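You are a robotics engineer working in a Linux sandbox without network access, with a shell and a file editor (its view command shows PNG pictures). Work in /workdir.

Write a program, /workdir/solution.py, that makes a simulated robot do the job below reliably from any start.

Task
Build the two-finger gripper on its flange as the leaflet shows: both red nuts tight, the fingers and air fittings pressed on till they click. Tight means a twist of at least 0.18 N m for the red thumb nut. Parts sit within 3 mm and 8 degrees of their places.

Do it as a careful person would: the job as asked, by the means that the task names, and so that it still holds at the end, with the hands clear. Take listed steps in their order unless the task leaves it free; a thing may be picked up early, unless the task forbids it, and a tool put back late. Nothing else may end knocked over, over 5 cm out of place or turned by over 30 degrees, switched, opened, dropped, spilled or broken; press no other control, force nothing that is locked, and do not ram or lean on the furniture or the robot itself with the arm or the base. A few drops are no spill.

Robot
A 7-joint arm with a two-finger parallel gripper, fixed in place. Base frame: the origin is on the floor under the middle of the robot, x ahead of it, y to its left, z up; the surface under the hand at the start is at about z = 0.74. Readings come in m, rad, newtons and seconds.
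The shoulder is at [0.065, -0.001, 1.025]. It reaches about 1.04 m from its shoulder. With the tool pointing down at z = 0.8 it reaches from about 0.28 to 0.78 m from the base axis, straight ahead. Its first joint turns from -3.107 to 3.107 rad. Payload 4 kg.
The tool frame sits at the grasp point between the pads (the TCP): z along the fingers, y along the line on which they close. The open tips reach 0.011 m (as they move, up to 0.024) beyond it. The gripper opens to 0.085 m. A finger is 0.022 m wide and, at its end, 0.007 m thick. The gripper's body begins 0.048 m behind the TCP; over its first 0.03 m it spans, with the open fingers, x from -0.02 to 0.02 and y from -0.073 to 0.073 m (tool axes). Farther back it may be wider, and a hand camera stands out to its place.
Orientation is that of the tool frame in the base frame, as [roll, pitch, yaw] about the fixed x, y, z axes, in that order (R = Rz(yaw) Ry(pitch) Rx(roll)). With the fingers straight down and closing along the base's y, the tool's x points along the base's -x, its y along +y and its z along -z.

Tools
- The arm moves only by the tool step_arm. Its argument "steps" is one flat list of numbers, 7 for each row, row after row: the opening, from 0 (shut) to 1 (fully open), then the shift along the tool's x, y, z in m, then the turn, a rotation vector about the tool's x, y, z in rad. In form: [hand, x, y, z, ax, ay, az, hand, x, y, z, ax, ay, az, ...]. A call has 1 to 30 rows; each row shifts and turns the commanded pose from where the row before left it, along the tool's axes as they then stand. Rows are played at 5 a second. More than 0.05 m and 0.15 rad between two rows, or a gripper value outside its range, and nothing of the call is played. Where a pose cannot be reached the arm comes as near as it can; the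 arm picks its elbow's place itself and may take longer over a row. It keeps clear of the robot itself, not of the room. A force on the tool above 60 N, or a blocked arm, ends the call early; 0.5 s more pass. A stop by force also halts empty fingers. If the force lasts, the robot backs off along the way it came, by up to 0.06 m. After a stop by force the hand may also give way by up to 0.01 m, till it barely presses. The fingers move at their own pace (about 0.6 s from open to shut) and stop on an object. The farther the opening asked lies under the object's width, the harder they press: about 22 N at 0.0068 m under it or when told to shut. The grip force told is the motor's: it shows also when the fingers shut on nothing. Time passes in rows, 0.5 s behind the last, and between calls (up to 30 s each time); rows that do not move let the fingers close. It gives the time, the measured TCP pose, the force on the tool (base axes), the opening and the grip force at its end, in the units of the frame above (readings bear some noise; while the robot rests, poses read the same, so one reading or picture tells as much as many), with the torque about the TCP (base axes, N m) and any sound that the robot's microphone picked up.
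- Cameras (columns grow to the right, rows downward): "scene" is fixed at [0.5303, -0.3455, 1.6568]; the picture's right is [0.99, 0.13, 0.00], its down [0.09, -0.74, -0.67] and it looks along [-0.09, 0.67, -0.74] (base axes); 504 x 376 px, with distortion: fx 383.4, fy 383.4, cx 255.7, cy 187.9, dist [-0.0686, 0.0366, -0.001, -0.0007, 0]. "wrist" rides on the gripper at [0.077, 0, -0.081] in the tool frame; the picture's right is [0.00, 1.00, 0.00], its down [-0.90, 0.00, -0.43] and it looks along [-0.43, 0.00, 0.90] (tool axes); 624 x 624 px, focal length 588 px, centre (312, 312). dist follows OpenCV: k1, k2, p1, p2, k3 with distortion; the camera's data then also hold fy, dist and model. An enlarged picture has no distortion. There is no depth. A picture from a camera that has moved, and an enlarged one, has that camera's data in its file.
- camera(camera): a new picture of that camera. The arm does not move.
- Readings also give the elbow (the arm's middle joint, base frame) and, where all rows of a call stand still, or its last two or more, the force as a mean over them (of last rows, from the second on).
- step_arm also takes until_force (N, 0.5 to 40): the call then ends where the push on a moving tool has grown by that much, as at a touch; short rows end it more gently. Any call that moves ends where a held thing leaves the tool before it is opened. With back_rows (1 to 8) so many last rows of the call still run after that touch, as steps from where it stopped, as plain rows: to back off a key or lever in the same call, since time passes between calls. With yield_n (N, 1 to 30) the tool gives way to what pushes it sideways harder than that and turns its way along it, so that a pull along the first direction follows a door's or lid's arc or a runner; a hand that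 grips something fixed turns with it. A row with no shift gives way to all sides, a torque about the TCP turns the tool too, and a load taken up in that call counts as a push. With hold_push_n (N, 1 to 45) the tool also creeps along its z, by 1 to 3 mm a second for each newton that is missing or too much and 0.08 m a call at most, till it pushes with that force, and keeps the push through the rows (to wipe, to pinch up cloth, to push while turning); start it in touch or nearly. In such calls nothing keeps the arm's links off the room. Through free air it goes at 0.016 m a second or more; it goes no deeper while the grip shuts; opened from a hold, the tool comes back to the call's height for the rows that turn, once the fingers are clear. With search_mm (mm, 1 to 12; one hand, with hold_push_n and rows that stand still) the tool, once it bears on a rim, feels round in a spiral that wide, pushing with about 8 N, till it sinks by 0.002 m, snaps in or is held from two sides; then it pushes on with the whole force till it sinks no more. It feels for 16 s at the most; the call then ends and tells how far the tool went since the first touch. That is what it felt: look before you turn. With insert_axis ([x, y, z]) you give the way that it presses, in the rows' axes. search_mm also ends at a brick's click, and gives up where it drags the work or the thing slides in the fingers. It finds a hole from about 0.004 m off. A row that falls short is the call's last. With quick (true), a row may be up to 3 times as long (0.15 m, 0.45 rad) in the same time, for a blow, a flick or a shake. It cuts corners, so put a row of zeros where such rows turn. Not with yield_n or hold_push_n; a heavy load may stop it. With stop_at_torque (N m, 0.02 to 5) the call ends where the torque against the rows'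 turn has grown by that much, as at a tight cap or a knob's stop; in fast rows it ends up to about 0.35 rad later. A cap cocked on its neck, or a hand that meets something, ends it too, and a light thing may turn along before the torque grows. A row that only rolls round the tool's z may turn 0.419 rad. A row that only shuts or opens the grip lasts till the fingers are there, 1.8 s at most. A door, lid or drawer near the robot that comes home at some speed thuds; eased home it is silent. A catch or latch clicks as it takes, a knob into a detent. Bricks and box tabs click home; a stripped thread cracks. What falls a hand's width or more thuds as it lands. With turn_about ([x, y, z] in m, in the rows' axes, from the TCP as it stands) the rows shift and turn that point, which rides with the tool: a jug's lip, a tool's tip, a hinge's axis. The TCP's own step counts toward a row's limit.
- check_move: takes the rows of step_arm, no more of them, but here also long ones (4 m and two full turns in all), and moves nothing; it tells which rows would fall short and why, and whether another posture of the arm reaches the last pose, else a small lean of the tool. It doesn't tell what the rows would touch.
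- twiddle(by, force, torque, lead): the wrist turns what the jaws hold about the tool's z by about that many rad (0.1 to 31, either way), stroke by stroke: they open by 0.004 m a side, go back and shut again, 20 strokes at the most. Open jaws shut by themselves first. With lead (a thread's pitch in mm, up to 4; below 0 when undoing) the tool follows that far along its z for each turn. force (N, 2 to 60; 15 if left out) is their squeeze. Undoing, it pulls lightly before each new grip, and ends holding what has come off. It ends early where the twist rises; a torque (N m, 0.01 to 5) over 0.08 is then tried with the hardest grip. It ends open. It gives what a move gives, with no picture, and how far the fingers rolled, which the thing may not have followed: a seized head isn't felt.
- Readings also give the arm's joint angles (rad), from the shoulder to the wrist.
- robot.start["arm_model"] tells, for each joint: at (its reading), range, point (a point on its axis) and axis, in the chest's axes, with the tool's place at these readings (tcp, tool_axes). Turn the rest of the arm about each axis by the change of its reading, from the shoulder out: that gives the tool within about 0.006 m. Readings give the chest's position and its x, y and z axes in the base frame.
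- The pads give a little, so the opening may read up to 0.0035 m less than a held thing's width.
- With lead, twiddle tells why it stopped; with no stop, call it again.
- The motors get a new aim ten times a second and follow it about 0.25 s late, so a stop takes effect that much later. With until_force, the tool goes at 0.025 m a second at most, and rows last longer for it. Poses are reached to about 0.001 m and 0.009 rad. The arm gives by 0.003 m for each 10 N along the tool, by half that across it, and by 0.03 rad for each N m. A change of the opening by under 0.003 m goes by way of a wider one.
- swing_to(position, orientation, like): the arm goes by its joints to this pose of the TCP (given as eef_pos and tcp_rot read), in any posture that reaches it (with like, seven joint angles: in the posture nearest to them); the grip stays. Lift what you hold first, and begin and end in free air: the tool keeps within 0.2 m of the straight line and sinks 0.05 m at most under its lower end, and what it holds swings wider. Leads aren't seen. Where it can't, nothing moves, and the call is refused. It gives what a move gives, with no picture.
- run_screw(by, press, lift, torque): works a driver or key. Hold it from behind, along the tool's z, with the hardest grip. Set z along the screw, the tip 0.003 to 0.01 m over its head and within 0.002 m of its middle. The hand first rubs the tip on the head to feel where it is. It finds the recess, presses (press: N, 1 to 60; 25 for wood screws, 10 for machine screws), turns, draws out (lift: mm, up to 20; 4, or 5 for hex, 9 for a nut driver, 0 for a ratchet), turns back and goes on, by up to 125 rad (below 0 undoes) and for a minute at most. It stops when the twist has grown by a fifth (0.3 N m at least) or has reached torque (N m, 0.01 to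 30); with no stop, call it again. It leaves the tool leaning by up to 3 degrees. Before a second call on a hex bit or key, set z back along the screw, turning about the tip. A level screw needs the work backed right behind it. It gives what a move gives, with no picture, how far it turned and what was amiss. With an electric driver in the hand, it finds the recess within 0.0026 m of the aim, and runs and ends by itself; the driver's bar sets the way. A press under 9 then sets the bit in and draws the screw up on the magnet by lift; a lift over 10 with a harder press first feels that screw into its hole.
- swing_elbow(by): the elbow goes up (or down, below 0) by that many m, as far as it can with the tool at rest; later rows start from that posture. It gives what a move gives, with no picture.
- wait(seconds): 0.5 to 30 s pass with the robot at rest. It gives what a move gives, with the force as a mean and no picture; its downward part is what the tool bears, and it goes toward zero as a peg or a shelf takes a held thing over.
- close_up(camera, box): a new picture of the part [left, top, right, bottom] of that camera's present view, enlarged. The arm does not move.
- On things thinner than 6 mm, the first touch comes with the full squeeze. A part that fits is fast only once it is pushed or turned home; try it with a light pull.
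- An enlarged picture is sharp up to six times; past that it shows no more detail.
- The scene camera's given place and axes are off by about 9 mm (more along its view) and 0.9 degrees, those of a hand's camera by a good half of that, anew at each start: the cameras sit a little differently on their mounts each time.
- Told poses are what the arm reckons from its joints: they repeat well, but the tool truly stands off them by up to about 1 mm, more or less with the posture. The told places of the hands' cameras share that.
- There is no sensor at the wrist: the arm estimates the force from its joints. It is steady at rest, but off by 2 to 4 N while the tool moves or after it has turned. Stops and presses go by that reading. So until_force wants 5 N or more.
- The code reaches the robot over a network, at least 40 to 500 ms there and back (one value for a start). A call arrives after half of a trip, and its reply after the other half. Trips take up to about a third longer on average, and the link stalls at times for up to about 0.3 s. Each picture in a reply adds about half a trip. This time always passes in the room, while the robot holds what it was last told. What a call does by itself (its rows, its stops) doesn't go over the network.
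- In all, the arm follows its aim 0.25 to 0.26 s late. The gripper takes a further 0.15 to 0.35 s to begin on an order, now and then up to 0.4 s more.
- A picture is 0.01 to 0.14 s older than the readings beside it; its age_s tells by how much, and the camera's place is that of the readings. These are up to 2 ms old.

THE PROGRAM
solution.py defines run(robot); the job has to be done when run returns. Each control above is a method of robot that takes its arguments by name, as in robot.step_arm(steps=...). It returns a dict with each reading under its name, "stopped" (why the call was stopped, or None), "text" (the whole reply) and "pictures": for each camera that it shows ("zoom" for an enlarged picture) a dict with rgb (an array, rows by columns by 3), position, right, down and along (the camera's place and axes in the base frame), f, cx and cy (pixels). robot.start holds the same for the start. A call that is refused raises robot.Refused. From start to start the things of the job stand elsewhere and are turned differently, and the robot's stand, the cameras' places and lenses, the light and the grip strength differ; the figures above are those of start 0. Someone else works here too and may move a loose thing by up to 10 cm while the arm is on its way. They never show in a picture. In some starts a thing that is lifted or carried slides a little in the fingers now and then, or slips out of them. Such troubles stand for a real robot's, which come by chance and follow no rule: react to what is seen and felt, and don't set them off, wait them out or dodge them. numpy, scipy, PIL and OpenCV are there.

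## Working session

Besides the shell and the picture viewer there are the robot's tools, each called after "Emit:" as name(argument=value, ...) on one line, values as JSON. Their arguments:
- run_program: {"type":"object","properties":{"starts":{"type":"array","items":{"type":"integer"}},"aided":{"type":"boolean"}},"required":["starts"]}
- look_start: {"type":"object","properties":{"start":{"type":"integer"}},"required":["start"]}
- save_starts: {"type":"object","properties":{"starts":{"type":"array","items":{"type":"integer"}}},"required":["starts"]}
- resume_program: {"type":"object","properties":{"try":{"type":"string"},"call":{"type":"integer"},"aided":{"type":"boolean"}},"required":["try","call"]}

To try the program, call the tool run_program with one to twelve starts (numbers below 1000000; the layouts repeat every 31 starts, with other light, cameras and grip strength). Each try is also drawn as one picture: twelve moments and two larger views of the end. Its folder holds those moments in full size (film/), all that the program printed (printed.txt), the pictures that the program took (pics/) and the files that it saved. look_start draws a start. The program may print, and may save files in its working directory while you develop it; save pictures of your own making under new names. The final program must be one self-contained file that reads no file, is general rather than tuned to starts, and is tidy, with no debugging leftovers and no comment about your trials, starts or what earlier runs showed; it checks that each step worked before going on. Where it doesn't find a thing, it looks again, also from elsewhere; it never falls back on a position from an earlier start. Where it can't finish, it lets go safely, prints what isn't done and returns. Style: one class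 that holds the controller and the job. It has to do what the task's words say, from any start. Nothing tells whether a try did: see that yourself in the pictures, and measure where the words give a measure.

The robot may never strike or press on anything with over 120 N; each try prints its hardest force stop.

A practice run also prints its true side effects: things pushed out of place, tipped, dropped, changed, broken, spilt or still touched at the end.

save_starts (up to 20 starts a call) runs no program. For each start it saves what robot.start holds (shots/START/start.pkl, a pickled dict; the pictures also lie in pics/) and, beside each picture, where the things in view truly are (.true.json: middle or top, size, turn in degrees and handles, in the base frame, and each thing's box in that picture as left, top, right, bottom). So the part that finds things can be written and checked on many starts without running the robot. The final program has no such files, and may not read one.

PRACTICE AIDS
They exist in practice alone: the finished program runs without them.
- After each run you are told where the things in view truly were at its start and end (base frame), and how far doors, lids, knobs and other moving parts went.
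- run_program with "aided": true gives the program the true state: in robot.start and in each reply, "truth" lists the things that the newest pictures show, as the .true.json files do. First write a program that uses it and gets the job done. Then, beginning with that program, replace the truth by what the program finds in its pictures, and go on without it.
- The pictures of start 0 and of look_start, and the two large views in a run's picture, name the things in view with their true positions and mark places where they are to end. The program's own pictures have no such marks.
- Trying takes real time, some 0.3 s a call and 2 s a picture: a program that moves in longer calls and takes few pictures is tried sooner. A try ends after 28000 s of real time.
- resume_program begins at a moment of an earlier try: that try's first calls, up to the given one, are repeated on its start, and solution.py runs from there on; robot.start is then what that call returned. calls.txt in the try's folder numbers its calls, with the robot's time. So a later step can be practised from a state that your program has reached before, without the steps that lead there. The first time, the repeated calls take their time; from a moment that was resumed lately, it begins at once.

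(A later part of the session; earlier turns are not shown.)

```bash
cd /workdir/dev; ls -la; cat build.sh; cat a_head.py b_solid.py
```

```text
total 158832
drwxr-xr-x 2 agent agent      4096 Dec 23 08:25 .
drwxr-xr-x 8 agent agent      4096 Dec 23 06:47 ..
-rw-r--r-- 1 agent agent      1868 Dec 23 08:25 a_head.py
-rw-r--r-- 1 agent agent      5689 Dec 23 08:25 b_solid.py
-rwxr-xr-x 1 agent agent       172 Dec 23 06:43 build.sh
-rw-r--r-- 1 agent agent      7455 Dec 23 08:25 c_models.py
-rw-r--r-- 1 agent agent      9728 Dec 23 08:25 d2_find.py
-rw-r--r-- 1 agent agent      9513 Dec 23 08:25 d_vision.py
-rw-r--r-- 1 agent agent     15086 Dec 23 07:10 e_job.py
-rw-r--r-- 1 agent agent     15086 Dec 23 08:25 e_job_old.py
-rw-r--r-- 1 agent agent      1991 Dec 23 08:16 ld.py
-rw-r--r-- 1 agent agent      1403 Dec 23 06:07 lib0.py
-rw-r--r-- 1 agent agent       112 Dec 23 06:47 m.py
-rw-r--r-- 1 agent agent       406 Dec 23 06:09 mont.py
-rw-r--r-- 1 agent agent 162450081 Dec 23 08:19 obs.pkl
-rw-r--r-- 1 agent agent      8512 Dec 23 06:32 pm.py
-rw-r--r-- 1 agent agent       927 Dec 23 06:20 rect.py
-rw-r--r-- 1 agent agent      1536 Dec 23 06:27 t1.py
-rw-r--r-- 1 agent agent      1349 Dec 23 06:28 t2.py
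-rw-r--r-- 1 agent agent      1693 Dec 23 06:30 t3.py
-rw-r--r-- 1 agent agent      1155 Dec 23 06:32 t4.py
-rw-r--r-- 1 agent agent      1201 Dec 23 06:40 t5.py
-rw-r--r-- 1 agent agent      1094 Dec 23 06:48 t6.py
-rw-r--r-- 1 agent agent      1629 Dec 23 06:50 t7.py
-rw-r--r-- 1 agent agent      1108 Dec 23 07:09 t8.py
-rw-r--r-- 1 agent agent      2330 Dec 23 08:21 t9.py
-rw-r--r-- 1 agent agent      4056 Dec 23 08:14 z_dev.py
-rw-r--r-- 1 agent agent      1899 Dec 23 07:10 z_exp1.py
-rw-r--r-- 1 agent agent       910 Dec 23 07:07 z_exp2.py
-rw-r--r-- 1 agent agent      1953 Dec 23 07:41 z_exp3.py
-rw-r--r-- 1 agent agent      1216 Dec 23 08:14 z_exp3h.py
-rw-r--r-- 1 agent agent      1139 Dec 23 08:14 z_exp4.py
#!/bin/bash
# build.sh [dev tails...]
cd /workdir/dev; cat a_head.py b_solid.py c_models.py d_vision.py e_job.py "$@" > ../solution.py; python -m py_compile ../solution.py
"""Builds the two-finger gripper on its flange, in the order of the leaflet.

Every thing is a small solid model whose edges are fitted to pictures of the
wrist camera. Lengths are in mm, angles in rad, poses are 4 x 4 matrices.
"""
from types import SimpleNamespace as Record

import cv2
import numpy as np
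from scipy import ndimage
from scipy.spatial import ConvexHull
from scipy.spatial.transform import Rotation

DEG = np.pi / 180
UP = np.array([0.0, 0.0, 1.0])
TABLE = 740.0


# ------------------------------------------------------------------ poses

def pose(x=0.0, y=0.0, z=0.0, yaw=0.0):
    c, s = np.cos(yaw), np.sin(yaw)
    return np.array([[c, -s, 0, x], [s, c, 0, y], [0, 0, 1, z], [0, 0, 0, 1.0]])


def frame(axes, origin=(0, 0, 0)):
    out = np.eye(4)
    out[:3, :3], out[:3, 3] = axes, origin
    return out


def turn(vector):
    return frame(Rotation.from_rotvec(vector).as_matrix())


def turn_between(a, b):
    """The rotation vector that takes pose a to pose b, in the axes both are given in."""
    return Rotation.from_matrix(b[:3, :3] @ a[:3, :3].T).as_rotvec()


def inverse(a):
    return frame(a[:3, :3].T, -a[:3, :3].T @ a[:3, 3])


def apply(a, points):
    return np.asarray(points, float) @ a[:3, :3].T + a[:3, 3]


def yaw_of(a):
    return np.arctan2(a[1, 0], a[0, 0])


def wrap(angle, period=2 * np.pi):
    return (angle + period / 2) % period - period / 2


def unit(v):
    return v / np.maximum(np.linalg.norm(v, axis=-1, keepdims=True), 1e-9)


def raised(place, by):
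    return pose(z=by) @ place


def blend(a, b, share):
    return frame(turn(share * turn_between(a, b))[:3, :3] @ a[:3, :3], a[:3, 3] + share * (b[:3, 3] - a[:3, 3]))


def turned_about(place, point, vector):
    return pose(*point) @ turn(vector) @ pose(*-np.asarray(point)) @ place


def azimuth(point):
    return np.arctan2(point[1], point[0])


# ----------------------------------------------------------- solid models

def disc(diameter, x=0.0, y=0.0, sides=32):
    a = np.arange(sides) * 2 * np.pi / sides
    radius = diameter / 2 * (1 + 3.3 / sides ** 2 if sides > 6 else 1)
    return np.c_[x + radius * np.cos(a), y + radius * np.sin(a)]


def plate(x0, x1, y0, y1, radius=0.0):
    corners = [(x1 - radius, y1 - radius), (x0 + radius, y1 - radius),
               (x0 + radius, y0 + radius), (x1 - radius, y0 + radius)]
    if not radius:
        return np.array(corners, float)
    arc = np.linspace(0, np.pi / 2, 6)
    return np.vstack([np.c_[x + radius * np.cos(arc + i * np.pi / 2), y + radius * np.sin(arc + i * np.pi / 2)]
                      for i, (x, y) in enumerate(corners)])


def inset(outline, by):
    side = unit(np.roll(outline, -1, 0) - outline)[:, ::-1] * [-1, 1]
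    before = np.roll(side, 1, 0)
    return outline + by * (side + before) / (1 + (side * before).sum(1, keepdims=True))


def prism(outline, z0, z1, colour=None, foot=0.0, head=0.0, at=np.eye(4)):
    """Convex pieces over an outline, chamfered by foot and head. Without a colour it is a cavity."""
    levels = [(foot, z0)] * bool(foot) + [(0, z0 + foot), (0, z1 - head)] + [(head, z1)] * bool(head)
    rings = [apply(at, np.c_[inset(outline, by), np.full(len(outline), z)]) for by, z in levels]
    return [(low, high, colour) for low, high in zip(rings, rings[1:])]


def solid(pieces, spacing=0.7):
    """Prepares pieces (later ones override earlier ones) for ray casting, and samples their edges."""
    planes, first, edges = [], [], []
    for low, high, _ in pieces:
        low_next, high_next = np.roll(low, -1, 0), np.roll(high, -1, 0)
        sides = unit(np.cross(low_next - low, high - low))
        axis = unit(np.cross(low[1] - low[0], low[2] - low[1]))
        first.append(sum(map(len, planes)))
        normals = np.vstack([sides, axis, -axis])
        planes.append(np.c_[normals, (normals * np.vstack([low, high[0], low[0]])).sum(1)])
        edges += [np.stack([low, low_next, sides, sides], 1), np.stack([high, high_next, sides, sides], 1),
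                  np.stack([low, high, sides, np.roll(sides, 1, 0)], 1)]
        edges[-3][:, 3], edges[-2][:, 3] = -axis, axis
    edges = np.vstack(edges)
    corners = np.vstack([np.vstack(p[:2]) for p in pieces if p[2]])
    model = Record(planes=np.vstack(planes).astype("f4"), first=np.array(first),
                   colours=np.array([p[2] or "" for p in pieces] + [""]),
                   hull=corners[ConvexHull(corners).vertices], middle=(corners.min(0) + corners.max(0)) / 2)
    model.radius = np.linalg.norm(model.hull - model.middle, axis=1).max()
    length = np.linalg.norm(edges[:, 1] - edges[:, 0], axis=1)
    count = np.ceil(length / spacing).astype(int)
    which = np.repeat(np.arange(len(edges)), count)
    share = np.concatenate([(np.arange(n) + 0.5) / n for n in count])
    start, end, face_a, face_b = edges[which].transpose(1, 0, 2)
    points, along = start + share[:, None] * (end - start), unit(end - start)
    smooth = (face_a * face_b).sum(1) > 0.9

    # An edge is real unless the material all round it is flat and of one colour.
    a = (np.arange(12) + 0.5) * np.pi / 6
    across = np.cross(along, face_a)
    circle = points[:, None] + 0.08 * (np.cos(a)[:, None] * face_a[:, None] + np.sin(a)[:, None] * across[:, None])
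    around = np.vstack([colour_at(model, part) for part in np.array_split(circle, len(circle) // 500 + 1)])
    filled = (around != "").sum(1)
    changes = (around != np.roll(around, 1, 1)).sum(1)
    real = (filled > 0) & (filled < 12) & ((filled != 6) | (changes > 2) | smooth)
    keep = np.random.default_rng(0).permutation(np.flatnonzero(real & ~smooth))
    model.sharp = Record(points=points[keep], along=along[keep])
    keep = np.random.default_rng(0).permutation(np.flatnonzero(real & smooth))
    model.round = Record(points=points[keep], along=along[keep], face_a=face_a[keep], face_b=face_b[keep])
    model.dots = np.vstack([model.sharp.points[::4], model.round.points[::12]])
    return model


def last_piece(inside):
    """The index of the last true entry along the last axis, or -1."""
    return (inside * np.arange(1, inside.shape[-1] + 1, dtype="i1")).max(-1) - 1


def colour_at(model, points):
    height = points.astype("f4") @ model.planes[:, :3].T - model.planes[:, 3]
    return model.colours[last_piece(np.maximum.reduceat(height, model.first, axis=-1) < 0)]


def cast(model, place, eye, rays):
    """Distance and colour of the first material that unit rays from eye meet."""
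    eye, rays = apply(inverse(place), eye), rays @ place[:3, :3]
    distance, colour = np.full(len(rays), np.inf), np.full(len(rays), "", model.colours.dtype)
    near = np.flatnonzero(np.linalg.norm(np.cross(rays, model.middle - eye), axis=1) < model.radius)
    if len(near):
        slope = rays[near].astype("f4") @ model.planes[:, :3].T + np.float32(1e-9)
        reach = (model.planes[:, 3] - model.planes[:, :3] @ eye.astype("f4")) / slope
        enter = np.maximum.reduceat(np.where(slope < 0, reach, 0), model.first, axis=1)
        leave = np.minimum.reduceat(np.where(slope > 0, reach, 1e6), model.first, axis=1)
        material = model.colours != ""
        trial = np.where(material[:-1], enter, leave) + 0.01
        piece = last_piece((enter[:, None] < trial[..., None]) & (trial[..., None] < leave[:, None]))
        trial[~material[piece]] = np.inf
        rows, best = np.arange(len(near)), trial.argmin(1)
        distance[near] = trial[rows, best]
        colour[near] = np.where(np.isfinite(distance[near]), model.colours[piece[rows, best]], "")
    return distance, colour
```

```bash
cd /workdir/dev; cat c_models.py d_vision.py
```

```text
# ------------------------------------------------------ the things and the hand

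HALF_TURN = pose(yaw=np.pi)
DOWN = frame(np.diag([-1.0, 1.0, -1.0]))
SHOULDER = np.array([60.0, 0.0, 1025.0])


def twice(pieces):
    """The pieces and their copies half a turn round."""
    return pieces + [(apply(HALF_TURN, low), apply(HALF_TURN, high), colour) for low, high, colour in pieces]


def shapes():
    """The pieces of each thing. It stands on z = 0, but the flange has its top face there."""
    flange = prism(plate(-99.65, 99.65, -65.8, 45.6), -16, -1, "grey")
    flange += twice(prism(disc(6, 68), -1, 18.3, "black") + prism(disc(6, 68), 18.3, 34, "steel", head=1))
    for x, y in (-90, -56), (90, -56), (-90, 36), (90, 36):
        flange += prism(disc(9, x, y), -1, 0.3, "black")
    block = prism(plate(-100, 100, -22, 22), 0, 13.3, "brass")
    for x, bore in zip(range(-80, 81, 40), (12.7, 8.6, 8.6, 10.7, 10.7)):
        block += prism(disc(bore, x), 3, 13.3)
    housing = (prism(plate(-80, 80, -29, 29, 6), 0, 17.6, "steel") + prism(plate(-48, 48, -56, -20, 5), 0, 17.6, "steel")
               + twice(prism(disc(10.45, 42), 5.6, 17.6) + prism(disc(6.65, 68), 0, 17.6)
                       + prism(plate(-34.5, 46.5, 9.85, 23.45), 5.9, 17.6))
               + prism(disc(8.55, 34, -43), 6, 17.6) + prism(disc(8.55, -34, -43), 6, 17.6)
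               + prism(disc(12.7, 0, -43), 5.6, 17.6) + prism(disc(29.3), 5.9, 17.6)
               + prism(disc(7), 3, 16.9, "steel", head=1.3))
    tooth = np.array([(9, -1.38), (11.17, -1.56), (13.55, -0.53), (13.55, 0.53), (11.17, 1.56), (9, 1.38)])
    pinion = prism(disc(18.9), 0, 11.24, "brass")
    for k in range(12):
        pinion += prism(tooth, 0, 11.24, "brass", at=pose(yaw=k * 30 * DEG))
    tooth = np.array([(-0.71, -8.2), (0.71, -8.2), (2.5, -4.22), (-2.5, -4.22)])
    rack = (prism(plate(-30, 30, -4.22, 4.22), 0, 11.2, "steel")
            + prism(plate(11, 29, -4, 4), 11.2, 20.5, "steel", head=0.8)
            + prism(plate(14, 26, -3, 3), 20.5, 29.5, "steel", head=1.2))
    for k in range(8):
        rack += prism(tooth, 0, 11.2, "steel", at=pose(0.29 + (k - 3.5) * 2 * np.pi))
    return {
        "flange": flange,
        "block": block,
        "housing": housing,
        "pinion": pinion + prism(disc(7.9), 0, 11.24),
        "rack": rack,
        "dowel": prism(disc(10), 0, 19.55, "black", foot=1.2, head=1.2),
        "cover": prism(plate(-80, 80, -29, 29, 6), 0, 7.5, "blue") + twice(
            prism(disc(10.67, 42), 0, 7.5) + prism(disc(6.75, 68), 0, 7.5) + prism(plate(6, 46, 14.1, 23.5), 0, 7.5)),
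        "nut": prism(disc(14), 0, 5, "red") + prism(disc(25.45), 5, 14.8, "red") + prism(disc(6.7), 0, 14.8),
        "finger": prism(plate(-9.94, 9.94, -8.2, 26.8, 2), 0, 10, "black") + prism(plate(-6.4, 6.4, 15.4, 22.2), 0, 10)
        + prism(plate(-7.92, 7.92, -7.92, 7.92, 0.8), 10, 37.3, "black")
        + prism(plate(-5, 5, -5, 5), 37.3, 49, "black", head=1.2),
        "tip": prism(plate(-10, 10, -10, 10, 2), 0, 17.9, "orange") + prism(plate(-5.4, 5.4, -5.4, 5.4), 0, 12),
        "fitting": prism(disc(7.9), 0, 7.9, "brass", foot=0.8) + prism(disc(16.06, sides=6), 7.9, 17, "brass")
        + prism(disc(12.5), 17, 25.2, "brass") + prism(disc(13.1), 25.2, 28.9, "blue") + prism(disc(4.4), 25.2, 28.9),
        "sensor": prism(disc(12), 0, 22, "steel", foot=1.5) + prism(disc(13), 22, 34, "green", head=1.5),
    }


def tip_reach(gap):
    """How far the fingertips stand out beyond the TCP at an opening."""
    return np.sqrt(57.5 ** 2 - (gap / 2 - 5.5) ** 2) - 33


def pads(gap):
    tip, upright = tip_reach(gap), turn([np.pi / 2, 0, 0])
    outline = np.vstack([plate(-11, 11, tip - 30, tip, 5)[:12], [(-11, tip - 37.5), (11, tip - 37.5)]])
    return twice(prism(outline, gap / 2, gap / 2 + 1.55, "black", at=upright)
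                 + prism(outline, gap / 2 + 1.55, gap / 2 + 6.6, "grey", at=upright))


def links(gap):
    tip = tip_reach(gap)
    return twice(prism(plate(-7, 7, gap / 2 + 6.5, gap / 2 + 14), tip - 38, tip - 6, "black")
                 + prism(plate(-19.5, 19.5, gap / 2 + 1, gap / 2 + 35), tip - 80, tip - 40, "black"))


def hand_boxes(gap):
    """Boxes (low and high corner, in the tool's axes) round the fingers, the palm, the wrist and the camera."""
    tip, side = tip_reach(gap), gap / 2
    finger = np.array([(-11, side, tip - 38, 11, side + 6.6, tip), (-7, side, tip - 10, 7, side + 10.3, tip - 5.7),
                       (-7, side, tip - 40, 7, side + 14, tip - 10), (-20, side, tip - 80, 20, side + 35, tip - 40)])
    return np.vstack([finger, finger[:, [0, 4, 2, 3, 1, 5]] * [1, -1, 1, 1, -1, 1], (-20, -70, -78, 20, 70, -48),
                      (-46, -65, -350, 46, 65, -78), (40, -32, -140, 105, 32, -62)])


def clearance(hand, boxes, points):
    """The least distance (up to 15) of the points from the boxes of the hand; below zero where they meet."""
    local, least = apply(inverse(hand), points), 15.0
    local = local[((local > boxes[:, :3].min(0) - 15) & (local < boxes[:, 3:].max(0) + 15)).all(1)]
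    for box in boxes:
        outside = np.maximum(box[:3] - local, local - box[3:]).max(1)
        least = min(least, outside.min(initial=least))
    return least


def lowest(hand, gap):
    """The heights of the lowest point of the pads and of the rest of the hand."""
    tip, boxes = tip_reach(gap), hand_boxes(gap)[-3:].reshape(-1, 2, 3)
    corners = [(x, y, tip - 5) for x in (-6, 6) for y in (-gap / 2 - 3, gap / 2 + 3)]
    return apply(hand, corners)[:, 2].min() - 5, hand[2, 3] + (boxes * hand[2, :3]).min(1).sum(1).min()


def attitude(hand):
    """The hand's lean from straight down (a rotation vector) and its roll from 'camera outward'."""
    lean = unit(np.cross(-UP, hand[:3, 2])) * np.arccos(np.clip(-hand[2, 2], -1, 1))
    return lean, wrap(yaw_of(turn(-lean) @ hand @ DOWN) + np.pi - azimuth(hand[:3, 3]) - 20 * DEG) + 20 * DEG


def hand_at(position, lean=(0, 0, 0), roll=0.0):
    return pose(*position) @ turn(lean) @ pose(yaw=roll - np.pi + azimuth(position)) @ DOWN


def leaning_out(position, angle):
    return hand_at(position, angle * np.cross(unit(np.r_[position[:2], 0]), UP))


def strain(hand):
    """Zero where the arm takes the pose with ease; it grows past the limits of its reach and its wrist."""
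    wrist = apply(hand, (0, 0, -310))
    stretch, roll = np.linalg.norm(wrist - SHOULDER), attitude(hand)[1] / DEG
    bend = np.arccos(unit(wrist - SHOULDER) @ hand[:3, 2]) - np.arccos(
        np.clip((stretch ** 2 + 314 ** 2 - 421 ** 2) / (2 * stretch * 314), -1, 1))
    return max(0, stretch - 726, 290 - np.hypot(*wrist[:2]), roll - 175, -135 - roll, bend / DEG - 105)


def path_between(start, goal, stride):
    """Poses on the straight line to the goal, a row apart, rolling the way that the wrist allows."""
    (lean0, roll0), (lean1, roll1) = attitude(start), attitude(goal)
    if np.linalg.norm(turn_between(start, goal)) < 0.5:
        roll1 = roll0 + wrap(roll1 - roll0)
    shift = goal[:3, 3] - start[:3, 3]
    count = max(1, int(np.ceil(np.linalg.norm(shift) / stride - 1e-6)), int(abs(roll1 - roll0) / 0.15))
    while True:
        path = [hand_at(start[:3, 3] + t * shift, lean0 + t * (lean1 - lean0), roll0 + t * (roll1 - roll0))
                for t in np.linspace(0, 1, count + 1)]
        if all(np.linalg.norm(turn_between(a, b)) < 0.14 for a, b in zip(path, path[1:])):
            return path[1:]
        count += 1
# ---------------------------------------------------------------- pictures

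def told_camera(picture):
    axes = Rotation.from_matrix(np.c_[picture["right"], picture["down"], picture["along"]]).as_matrix()
    return frame(axes, np.array(picture["position"]) * 1000)


def view_of(picture, camera):
    return Record(rgb=np.asarray(picture["rgb"], "f4"), f=picture["f"], camera=camera, cache={}, fingers=[],
                  centre=np.array([picture["cx"], picture["cy"]]) - 0.5)


def project(view, points):
    local = apply(inverse(view.camera), points)
    return view.f * local[..., :2] / np.maximum(local[..., 2:], 1.0) + view.centre


def rays_of(view, pixels):
    flat = (np.asarray(pixels, float) - view.centre) / view.f
    return unit(np.concatenate([flat, np.ones_like(flat[..., :1])], -1) @ view.camera[:3, :3].T)


def on_plane(view, pixels, z):
    rays, eye = rays_of(view, pixels), view.camera[:3, 3]
    return eye + rays * (z - eye[2]) / np.minimum(rays[..., 2:], -0.05)


def within(view, pixels, margin=0):
    return ((pixels >= margin) & (pixels <= np.array(view.rgb.shape[1::-1]) - 1 - margin)).all(-1)


def blurred(view, sigma):
    if sigma not in view.cache:
        view.cache[sigma] = cv2.GaussianBlur(view.rgb, (0, 0), sigma)
    return view.cache[sigma]


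def sample(image, pixels):
    pixels = pixels.astype("f4")
    return cv2.remap(image, pixels[..., 0], pixels[..., 1], cv2.INTER_LINEAR, borderMode=cv2.BORDER_REPLICATE)


def seen_edges(model, place, view, others=(), most=500, tolerance=0.25):
    """Edge points and directions of a model (in its own axes) that the view shows."""
    eye = view.camera[:3, 3]
    sight = model.round.points - apply(inverse(place), eye)
    rim = (sight * model.round.face_a).sum(1) * (sight * model.round.face_b).sum(1) < 0
    points = np.vstack([model.sharp.points, model.round.points[rim]])
    along = np.vstack([model.sharp.along, model.round.along[rim]])
    world = apply(place, points)
    rays = unit(world - eye)
    slanted = np.linalg.norm(np.cross(along @ place[:3, :3].T, rays), axis=1) > 0.25
    keep = np.flatnonzero(within(view, project(view, world), 3) & slanted)
    keep = keep[np.unique(np.linspace(0, len(keep) - 1, min(len(keep), 2 * most)).astype(int))]
    for body, at in [(model, place), *view.fingers, *others]:
        free = cast(body, at, eye, rays[keep])[0] > np.linalg.norm(world[keep] - eye, axis=1) - tolerance
        keep = keep[free]
    return points[keep], along[keep]


def edge_normals(view, world, along):
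    pixels = project(view, world)
    return pixels, unit(project(view, world + 0.1 * along) - pixels)[:, ::-1] * [1, -1]


def edge_peaks(view, pixels, normals, step, reach=9):
    """Offsets (px) and strengths (0 to 1) of the sharp steps of colour across each edge point."""
    offsets = np.arange(-reach - 2, reach + 3) * step
    line = pixels[:, None] + offsets[:, None] * normals[:, None]
    image, tangent = blurred(view, 0.7 * step), normals[:, None, ::-1] * [1, -1]
    profile = sum(sample(image, line + k * step * tangent) for k in (-1.5, 0, 1.5)) / 3
    change = np.linalg.norm(profile[:, 2:] - profile[:, :-2], axis=2)
    left, top, right = change[:, :-2], change[:, 1:-1], change[:, 2:]
    peak = (top > left) & (top >= right) & within(view, line[:, 2:-2], 1)
    bend = np.maximum(2 * top - left - right, 1e-6)
    sharp = np.maximum(np.minimum(top, 3 * bend) - 3.5 / np.sqrt(step), 0)
    strength = peak * sharp / (sharp + 3 + 0.08 * profile[:, 2:-2].mean(2))
    return offsets[2:-2] + np.where(peak, 0.5 * step * (right - left) / bend, 0), strength


def nearest_peak(offsets, strength, predicted, width):
    miss = offsets - predicted[:, None]
    weight = strength * np.exp(-0.5 * (miss / width) ** 2)
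    rows, best = np.arange(len(miss)), weight.argmax(1)
    return miss[rows, best], weight[rows, best]


def fit(model, place, views, others=(), slack=2.0, spread=(5, 5, 1, 0.2 * DEG, 0.2 * DEG, 10 * DEG),
        axes=np.eye(3), prior=None, most=500):
    """Fits the model's edges to the views, from a pose that is up to slack mm off.

    spread holds the deviations (three shifts, three turns, in axes) from the prior pose to expect.
    The result has the pose, the share of the edges that were found (score), their count and the
    uncertainty that is left.
    """
    prior = place if prior is None else prior
    stiffness = 1 / np.square(spread)
    scales = [v.f / np.linalg.norm(apply(place, model.middle) - v.camera[:3, 3]) for v in views]
    stages = int(np.clip(np.ceil(np.log2(slack * max(scales) / 4)), 0, 4))
    result = Record(place=place, score=0.0, count=0, doubt=np.array(spread, float))
    for stage in [*range(stages, -1, -1), 0]:
        data = []
        for view, scale in zip(views, scales):
            step = 2.0 ** max(0, round(stage + np.log2(scale / max(scales))))
            points, along = seen_edges(model, place, view, others, most)
            if len(points):
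                pixels, normals = edge_normals(view, apply(place, points), along @ place[:3, :3].T)
                data.append((view, step, points, pixels, normals, *edge_peaks(view, pixels, normals, step)))
        if not data:
            return result
        for width in (1.5, 1.0, 0.8) if result.count and not stage else (4, 3, 2.2, 1.6, 1.2, 1.0):
            middle = apply(place, model.middle)
            normal = np.diag(stiffness)
            pull = -stiffness * np.r_[(middle - apply(prior, model.middle)) @ axes, turn_between(prior, place) @ axes]
            found = []
            for view, step, points, pixels, normals, offsets, strength in data:
                world = apply(place, points)
                now = project(view, world)
                predicted = ((now - pixels) * normals).sum(1)
                miss, weight = nearest_peak(offsets, strength, predicted, width * step)
                found.append(np.minimum(1, 3 * nearest_peak(offsets, strength, predicted, 1.2 * step)[1]))
                depth = (world - view.camera[:3, 3]) @ view.camera[:3, 2]
                shift = np.c_[view.f * normals, -((now - view.centre) * normals).sum(1)] / depth[:, None]
                shift = shift @ view.camera[:3, :3].T
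                rows = np.c_[shift @ axes, np.cross(world - middle, shift) @ axes]
                weight = weight * min(1, 40 / len(points)) / (0.6 * width * step) ** 2
                normal = normal + rows.T @ (weight[:, None] * rows)
                pull = pull + rows.T @ (weight * miss)
            change = np.linalg.solve(normal, pull)
            place = pose(*axes @ change[:3]) @ turned_about(place, middle, axes @ change[3:])
        found = np.concatenate(found)
        result = Record(place=place, score=found.mean(), count=len(found), doubt=np.sqrt(np.diag(np.linalg.inv(normal))))
    return result


def edge_maps(view, step):
    """For eight directions, how much of a sharp edge there is near each pixel of a view shrunk by step."""
    if ("maps", step) not in view.cache:
        small = cv2.resize(view.rgb, None, fx=1 / step, fy=1 / step, interpolation=cv2.INTER_AREA)
        fine, wide = cv2.GaussianBlur(small, (0, 0), 0.8), cv2.GaussianBlur(small, (0, 0), 2.5)
        detail = fine - 0.8 * wide
        dx, dy = cv2.Sobel(detail, -1, 1, 0) / 4, cv2.Sobel(detail, -1, 0, 1) / 4
        xx, xy, yy = (dx * dx).sum(2), (dx * dy).sum(2), (dy * dy).sum(2)
        angle = np.arctan2(2 * xy, xx - yy) / 2
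        sharp = np.sqrt(xx + yy)
        crest = sharp > 0.6 * cv2.dilate(sharp, np.ones((5, 5)))
        sharp = np.maximum(sharp - 3 / np.sqrt(step), 0)
        strength = crest * sharp / (sharp + 2 + 0.04 * fine.mean(2))
        maps = [strength * np.cos(angle - k * np.pi / 8) ** 8 for k in range(8)]
        view.cache["maps", step] = np.array([0.3 * m + 0.7 * cv2.dilate(m, np.ones((3, 3))) for m in maps], "f4")
    return view.cache["maps", step]


def search(model, places, view, reach, grain=1.0, others=(), level=True, keep=3):
    """Tries each pose shifted by up to reach mm, in steps of about grain mm: the best few poses.

    A level shift keeps the height; otherwise it is across the line of sight.
    """
    eye = view.camera[:3, 3]
    scale = view.f / np.linalg.norm(apply(places[0], model.middle) - eye)
    step = int(np.clip(round(grain * scale), 1, 12))
    span = int(np.ceil(reach * scale / step))
    maps = np.pad(edge_maps(view, step), ((0, 0), (span, span), (span, span)))
    windows = np.lib.stride_tricks.sliding_window_view(maps, (2 * span + 1, 2 * span + 1), (1, 2))
    found = []
    for place in places:
        points, along = seen_edges(model, place, view, others, most=120)
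        if len(points) < 12:
            continue
        pixels, normals = edge_normals(view, apply(place, points), along @ place[:3, :3].T)
        u, v = np.minimum((pixels + 0.5) // step, np.array(windows.shape[2:0:-1]) - 1).astype(int).T
        direction = np.round(np.arctan2(normals[:, 1], normals[:, 0]) * 8 / np.pi).astype(int) % 8
        score = windows[direction, v, u].sum(0) / (len(points) + 8)
        shift = (np.array(np.unravel_index(score.argmax(), score.shape))[::-1] - span) * step
        middle = apply(place, model.middle)
        pixel = project(view, middle) + shift
        moved = on_plane(view, pixel, middle[2]) if level else eye + rays_of(view, pixel) * np.linalg.norm(middle - eye)
        found.append((score.max(), pose(*(moved - middle)) @ place))
    return [place for _, place in sorted(found, key=lambda f: -f[0])[:keep]]
```

```bash
cd /workdir/dev; cat d2_find.py ld.py z_dev.py
```

```text
# ---------------------------------------------------------- finding things

HUES = {"red": (-20, 11), "orange": (11, 29), "brass": (29, 62), "green": (85, 175), "blue": (195, 245)}
CELL = 2.0
CHART_CORNER = np.array([-540.0, -320.0])


def brush(size):
    return cv2.getStructuringElement(cv2.MORPH_ELLIPSE, (int(size) | 1, int(size) | 1))


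def morph(mask, how, size):
    return cv2.morphologyEx(mask.astype("u1"), how, brush(size)) > 0


def shades(view):
    """Masks of each colour, with the table as white, of what has sharp edges (busy) and of the fingers."""
    if "shades" not in view.cache:
        image, soft = blurred(view, 1.2), blurred(view, 3.0)
        pixels = image[::4, ::4].reshape(-1, 3)
        white = np.median(pixels[pixels.min(1) > 0.7 * np.percentile(pixels.min(1), 90)], 0)
        hue, saturation, value = cv2.split(cv2.cvtColor(image / white, cv2.COLOR_RGB2HSV))
        hue, vivid = (hue + 60) % 360 - 60, (saturation > 0.22) & (value > 0.3)
        masks = {name: vivid & (low <= hue) & (hue < high) for name, (low, high) in HUES.items()}
        masks.update(black=~vivid & (value < 0.38), steel=~vivid & (value > 0.33), grey=~vivid & (value < 0.7))
        sharp = np.abs(image - soft).max(2) > 2.5 + 0.012 * soft.max(2)
        masks["busy"] = morph(morph(sharp, cv2.MORPH_DILATE, 3), cv2.MORPH_CLOSE, 27)
        coarse = np.stack(np.meshgrid(np.arange(0, hue.shape[1], 4), np.arange(0, hue.shape[0], 4)), -1)
        hit = np.zeros(coarse.shape[:2], bool)
        for body, at in view.fingers:
            hit |= cast(body, at, view.camera[:3, 3], rays_of(view, coarse).reshape(-1, 3))[1].reshape(hit.shape) != ""
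        masks["fingers"] = cv2.resize(morph(hit, cv2.MORPH_DILATE, 7).astype("u1"), hue.shape[::-1]) > 0
        view.cache["shades"] = masks
    return view.cache["shades"]


def lookup(mask, pixels):
    column, row = np.moveaxis(np.clip(pixels + 0.5, 0, np.array(mask.shape[::-1]) - 1).astype(int), -1, 0)
    return mask[row, column]


def shows(view, points):
    pixels = project(view, points)
    return within(view, pixels) & ~lookup(shades(view)["fingers"], pixels)


def spot_flange(view):
    """Where a dark oblong of the flange's size lies on light ground: how clearly, and its rough pose."""
    x, y = np.mgrid[-400:1000:4.0, -900:900:4.0]
    pixels = project(view, np.stack([x, y, np.full_like(x, TABLE + 16)], -1))
    grey, shown = sample(view.rgb, pixels).mean(2), within(view, pixels)
    light = np.where(shown, np.clip(4 * grey / np.percentile(grey[shown], 85) - 2, 0, 1), 0.5).astype("f4")
    u, v = np.mgrid[-35:36, -35:36] * 4.0
    found = []
    for yaw in np.arange(0, 180, 4) * DEG:
        outside = np.maximum(np.abs(u * np.cos(yaw) + v * np.sin(yaw)) - 100, np.abs(v * np.cos(yaw) - u * np.sin(yaw)) - 56)
        inner, ring = outside < -4, (outside > 10) & (outside < 30)
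        contrast = cv2.filter2D(light, -1, ring / ring.sum() - inner / inner.sum())
        found.append((contrast.max(), x.flat[contrast.argmax()], y.flat[contrast.argmax()], yaw))
    contrast, x, y, yaw = max(found)
    faces_robot = np.sin(azimuth((x, y)) - yaw) > 0
    return contrast, pose(x, y, TABLE + 16, yaw if faces_robot else yaw - np.pi) @ pose(y=10)


def chart(views, base):
    """A map of the table round the flange: for each cell, the share of the views with each shade there."""
    x, y = np.mgrid[CHART_CORNER[0]:640:CELL, CHART_CORNER[1]:380:CELL]
    cells = apply(base, np.stack([x, y, np.full_like(x, TABLE + 10 - base[2, 3])], -1))
    seen, sums = np.zeros(x.shape), {}
    for view in views:
        pixels, shown, masks = project(view, cells), shows(view, cells), dict(shades(view))
        masks["steel"] = morph(masks["steel"], cv2.MORPH_ERODE, 13) & masks["busy"]
        seen += shown
        for name, mask in masks.items():
            sums[name] = sums.get(name, 0) + (shown & lookup(mask, pixels))
    return Record(cells=cells, seen=seen > 0, base=base, behind=y > 0,
                  shares={name: (total / np.maximum(seen, 1)).astype("f4") for name, total in sums.items()})


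def footprints(table, things, margin):
    """The cells of the chart that lie within margin of the things."""
    mask = np.zeros(table.seen.shape, "u1")
    for model, place in things:
        corners = (apply(inverse(table.base) @ place, model.hull)[:, :2] - CHART_CORNER) / CELL
        cv2.fillConvexPoly(mask, cv2.convexHull(np.round(corners[:, ::-1]).astype("i4")), 1)
    return morph(mask, cv2.MORPH_DILATE, 2 * margin / CELL)


def taken(table, known):
    """The cells where something other than bare table or a known thing shows."""
    return ((table.shares["busy"] > 0.4) | (table.shares["black"] > 0.5)) & ~footprints(table, known, 12)


def bulky(table, known):
    """The cells of unknown things that are bigger than any part, and of the floor."""
    return morph(morph(taken(table, known), cv2.MORPH_CLOSE, 14 / CELL), cv2.MORPH_OPEN, 50 / CELL)


def furniture(table, known):
    """Points on the bulky things behind the work: the leaflet, which leans back, and the valves."""
    floor = morph(morph(table.shares["black"] > 0.5, cv2.MORPH_OPEN, 70 / CELL), cv2.MORPH_DILATE, 20 / CELL)
    labels, count = ndimage.label(morph(bulky(table, known) & table.behind & ~floor, cv2.MORPH_OPEN, 40 / CELL))
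    points = [np.zeros((0, 3))]
    for label in range(1, count + 1):
        rows, columns = np.nonzero(labels == label)
        if np.ptp(rows) * CELL > 300:
            x = np.unique(rows)[20:-20]
            foot = np.polyfit(x, [columns[rows == r].min() for r in x], 1)
            x, z = (a.ravel() for a in np.mgrid[rows.min():rows.max():4, 0:270:8.0])
            corner = np.c_[x, np.polyval(foot, x) + z * np.tan(30 * DEG) / CELL] * CELL + CHART_CORNER
            points.append(apply(table.base, np.c_[corner, z + TABLE - table.base[2, 3]]))
        else:
            points += [table.cells[rows[::8], columns[::8]] + z * UP for z in range(0, 120, 20)]
    return np.vstack(points)


def colour_match(model, place, view, others=()):
    """How well the view has the model's colours inside its outline, and has them not just outside."""
    corners, eye = project(view, apply(place, model.hull)), view.camera[:3, 3]
    low, high = corners.min(0), corners.max(0)
    pixels = np.stack(np.meshgrid(*np.linspace(low - (high - low) / 6, high + (high - low) / 6, 36).T), -1)
    rays = rays_of(view, pixels).reshape(-1, 3)
    distance, colour = (a.reshape(36, 36) for a in cast(model, place, eye, rays))
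    usable = within(view, pixels) & ~lookup(shades(view)["fingers"], pixels)
    for body, at in others:
        usable &= cast(body, at, eye, rays)[0].reshape(36, 36) >= np.minimum(distance, 1e6) - 1
    inside = ndimage.binary_erosion(colour != "") & usable
    outside = ~ndimage.binary_dilation(colour != "", iterations=2) & usable
    right, spilt = np.zeros((2, 36, 36), bool)
    for name in set(colour[inside]):
        there = lookup(shades(view)[name], pixels)
        right |= there & (colour == name)
        spilt |= there & (name != "steel")
    return (right & inside).sum() / max(inside.sum(), 1) * (1 - (spilt & outside).sum() / max(outside.sum(), 1))


def resting_poses(model, period):
    """The ways in which a part can lie on z = 0, with its middle over the origin. The first is upright."""
    inner = model.middle + np.random.default_rng(0).uniform(-1, 1, (6000, 3)) * np.ptp(model.hull, axis=0) / 2
    weight = inner[colour_at(model, inner) != ""].mean(0)
    faces = ConvexHull(model.hull).equations
    heights = -faces[:, :3] @ weight - faces[:, 3]
    feet = weight + heights[:, None] * faces[:, :3]
    steady = (feet @ faces[:, :3].T + faces[:, 3]).max(1) < 0.02
    poses, downs = [], np.zeros((0, 3))
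    for down in [-UP, *faces[steady, :3][np.argsort(heights[steady])]]:
        if all((downs @ apply(pose(yaw=yaw * DEG), down) < 0.95).all() for yaw in range(0, 360, period)):
            lying = frame(Rotation.align_vectors([-UP], [down])[0].as_matrix())
            poses.append(pose(*-apply(lying, model.middle)[:2], -apply(lying, model.hull)[:, 2].min()) @ lying)
            downs = np.vstack([downs, down])
    return poses


def recognise(model, places, views, reach, others=()):
    """The best fit, by edges and colours, of a thing that lies within reach of one of the poses."""
    middle, corners = apply(places[0], model.middle), apply(places[0], model.hull)
    views = sorted((view for view in views if shows(view, middle)), key=lambda view: np.linalg.norm(
        project(view, middle) - view.centre) - 600 * shows(view, corners).mean())[:3]
    best = Record(place=places[0], score=0.0)
    for place in search(model, places, views[0], reach, max(1, model.radius / 30), others) if views else []:
        result = fit(model, place, views, others, slack=max(2, model.radius / 12), most=150,
                     spread=(4, 4, 1, 0.2 * DEG, 0.2 * DEG, 6 * DEG))
        result.score *= np.mean([colour_match(model, result.place, view, others) for view in views])
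        best = max(best, result, key=lambda r: r.score)
    return best


def likely_spots(table, colours, radius, known):
    """The points of the chart, best first, where a patch of the colours and about the radius lies."""
    share = sum(table.shares[name] for name in colours) * ~footprints(table, known, 5)
    size = radius / 3 / CELL
    heat = cv2.GaussianBlur(share, (0, 0), size) - 0.9 * cv2.GaussianBlur(share, (0, 0), 2.5 * size)
    peaks = (heat == ndimage.maximum_filter(heat, int(4 * size) | 1)) & (heat > 0.02)
    if radius < 50:
        heat = heat * np.where(morph(bulky(table, known), cv2.MORPH_DILATE, 10 / CELL), 0.1, 1)
    return table.cells[peaks][np.argsort(-heat[peaks])]
import numpy as np,json,glob,pickle,os,sys
for f in ('a_head','b_solid','c_models','d_vision','e_job','z_dev'): exec(open(f'/workdir/dev/{f}.py').read())
np.set_printoptions(suppress=True,linewidth=200,precision=2)
def sheet(ims,cols=3,out='/tmp/m.png',size=None):
    if size: ims=[cv2.resize(i,(size,size),interpolation=cv2.INTER_AREA) for i in ims]
    ims=list(ims)+[np.zeros_like(ims[0])]*(-len(ims)%cols)
    cv2.imwrite(out,np.vstack([np.hstack(ims[i:i+cols]) for i in range(0,len(ims),cols)])[...,::-1])
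def load_old(run):
    d=glob.glob(f'/workdir/runs/{run}*')[0];L=pickle.load(open(d+'/log.pkl','rb'))
    fs=sorted(glob.glob(f'{d}/pics/*.png'),key=lambda f:int(os.path.basename(f).split('_')[0]))
    ps=[p for n,kw,rep in L[1:] for c,p in rep.get('pictures',{}).items()]
    for p,f in zip(ps[::-1],fs[::-1]): p['rgb']=cv2.imread(f)[...,::-1].copy()
    return L
def hand_of(l): return frame(Rotation.from_euler('xyz',l['tcp_rot']).as_matrix(),np.array(l['eef_pos'])*1000)
def last_reading(L,i):
    while 'eef_pos' not in L[i][2]: i-=1
    return L[i][2]
def aims(L):
    a=hand_of(L[0][2]);out=[a]
    for n,kw,rep in L[1:]:
        if n=='step_arm':
            for r in np.reshape(kw['steps'],(-1,7)): a=a@pose(*r[1:4]*1000)@turn(r[4:])
            if rep['stopped']: a=hand_of(rep)
        out.append(a)
    return out
class Replay:
    class Refused(Exception): pass
    def __init__(s,L,n=0): s.L=L;s.n=n;s.start=L[0][2]
    def __getattr__(s,name):
        def call(**kw):
            s.n+=1
            assert s.L[s.n][0]==name,(s.n,s.L[s.n][0],name)
            return s.L[s.n][2]
        return call
def survey_of(run):
    L=load(run);dev=L[0][2]['dev'];V=[]
    for i,(n,kw,rep) in enumerate(L):
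        if n=='camera': V.append(view_of(rep['pictures']['wrist'],hand_of(last_reading(L,i))@dev['camera']))
    s=int(run.split('start')[1])%31
    T=[true_part(t) for t in json.load(open(f'/workdir/shots/{s}/pics/000_scene.true.json'))['things']]
    return V,dev,T


import pickle, time
TRUE = {'gripper housing':('housing',(0,-13.5),0),'brass pinion':('pinion',(0,0),0),'gripper cover':('cover',(0,0),0),'toothed rack':('rack',(0,-2),0),'dowel pin':('dowel',(0,0),0),'finger tip':('tip',(0,0),0),'jaw sensor':('sensor',(0,0),0),'snap-on finger':('finger',(0,9.5),0),'red thumb nut':('nut',(0,0),0),'air fitting':('fitting',(0,0),30)}
def true_part(t):
    n,c,a=TRUE[t['name']]
    return Record(name=n,place=pose(t['centre'][0]*1000,t['centre'][1]*1000,740,t['yaw']*DEG)@pose(-c[0],-c[1],0,a*DEG))
import glob,os
def load(run):
    d=glob.glob(f'/workdir/runs/{run}*')[0];L=pickle.load(open(d+'/log.pkl','rb'))
    for i,(n,kw,rep) in enumerate(L):
        for c,p in rep.get('pictures',{}).items():
            if 'file' in p and 'rgb' not in p: p['rgb']=cv2.imread(p['file'] if p['file'][0]=='/' else d+'/'+p['file'])[...,::-1].copy();p['file']=os.path.join(d,p['file'])
    return L
class Tap:
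    def __init__(s,robot,resume=None):
        s.r=robot;s.Refused=robot.Refused if robot else KeyError;s.n=0
        s.old=load(resume[0])[:resume[1]+1] if resume else []
        s.start=s.old[0][2] if resume else robot.start
        s.log=[('start',{},s.start)]
    def __getattr__(s,name):
        def call(**kw):
            if s.n+1<len(s.old):
                if name=='step_arm' and s.old[s.n+1][0]!=name: return [r for _,_,r in s.old[:s.n+1] if 'eef_pos' in r][-1]
                while name!='step_arm' and s.old[s.n+1][0]=='step_arm' and s.n+2<len(s.old): s.n+=1;s.log.append(s.old[s.n])
            s.n+=1
            if s.n<len(s.old):
                assert s.old[s.n][0]==name,(s.n,name,s.old[s.n][0])
                rep=s.old[s.n][2]
                if isinstance(rep.get('refused'),str): s.log.append(s.old[s.n]);raise s.Refused(rep['refused'])
            else:
                try: rep=getattr(s.r,name)(**kw)
                except s.Refused as e:
                    s.log.append((name,kw,{'refused':str(e)}));raise
                for c,p in rep.get('pictures',{}).items():
                    p['file']=f'p{s.n:03d}.png';cv2.imwrite(p['file'],np.ascontiguousarray(np.asarray(p['rgb'])[...,::-1]))
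            s.log.append((name,kw,{k:({c:{a:b for a,b in p.items() if a!='rgb'} for c,p in v.items()} if k=='pictures' else v) for k,v in rep.items()}))
            return rep
        return call
def draw(view,items,gamma=0.7):
    im=(255*(view.rgb/255)**gamma).astype('u1').copy()
    for i,(m,T) in enumerate(items):
        p,_=seen_edges(m,T,view,[],most=600)
        for u in project(view,apply(T,p)):
            if 0<=u[0]<im.shape[1]-1 and 0<=u[1]<im.shape[0]-1: cv2.circle(im,(int(u[0]*16),int(u[1]*16)),12,(255,0,255),-1,cv2.LINE_AA,4)
    return im
class Dev(Builder):
    verbose=False
    def note(s,label,result,model,views,prior,axes=np.eye(3)):
        d=(apply(result.place,model.middle)-apply(prior,model.middle))@axes
        print(f'#{s.robot.n} {label}: score {result.score:.2f} n {result.count} d',np.round(d,2),np.round(turn_between(prior,result.place)@axes/DEG,2),'doubt',np.round(result.doubt[:3],2))
        cv2.imwrite(f'o{s.robot.n:03d}_{label.replace(" ","_")}.jpg',draw(views[-1],[(model,result.place)])[...,::-1])
    def play(s,poses,**o):
        ok=super().play(poses,**o);g=poses[-1]
        snd=[l for l in s.reply['text'].split('\n') if 'sound' in l.lower() or 'click' in l.lower() or 'thud' in l.lower()]
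        if s.verbose or not ok: print(f'    #{s.robot.n} play {len(poses)} {o} err',np.round(s.hand[:3,3]-g[:3,3],1),np.round(turn_between(g,s.hand)/DEG,1),'F',s.reply['ft_force'],'gap',round(s.width,1),'j',np.round(np.array(s.reply['joint angles'])[[2,5,6]]/DEG).astype(int),'roll',round(attitude(s.hand)[1]/DEG),(s.reply['stopped'] or '')[:40],*snd)
        return ok
    def bias(s,seat):
        keep=s.base,s.held.place
        s.measure();rel=s.hand@s.held.place;T=s.base@seat
        print('BIAS',s.held.name,'tool axes',np.round((rel[:3,3]-T[:3,3])@s.hand[:3,:3],2),np.round(turn_between(T,rel)@s.hand[:3,:3]/DEG,2))
        s.base,s.held.place=keep
```

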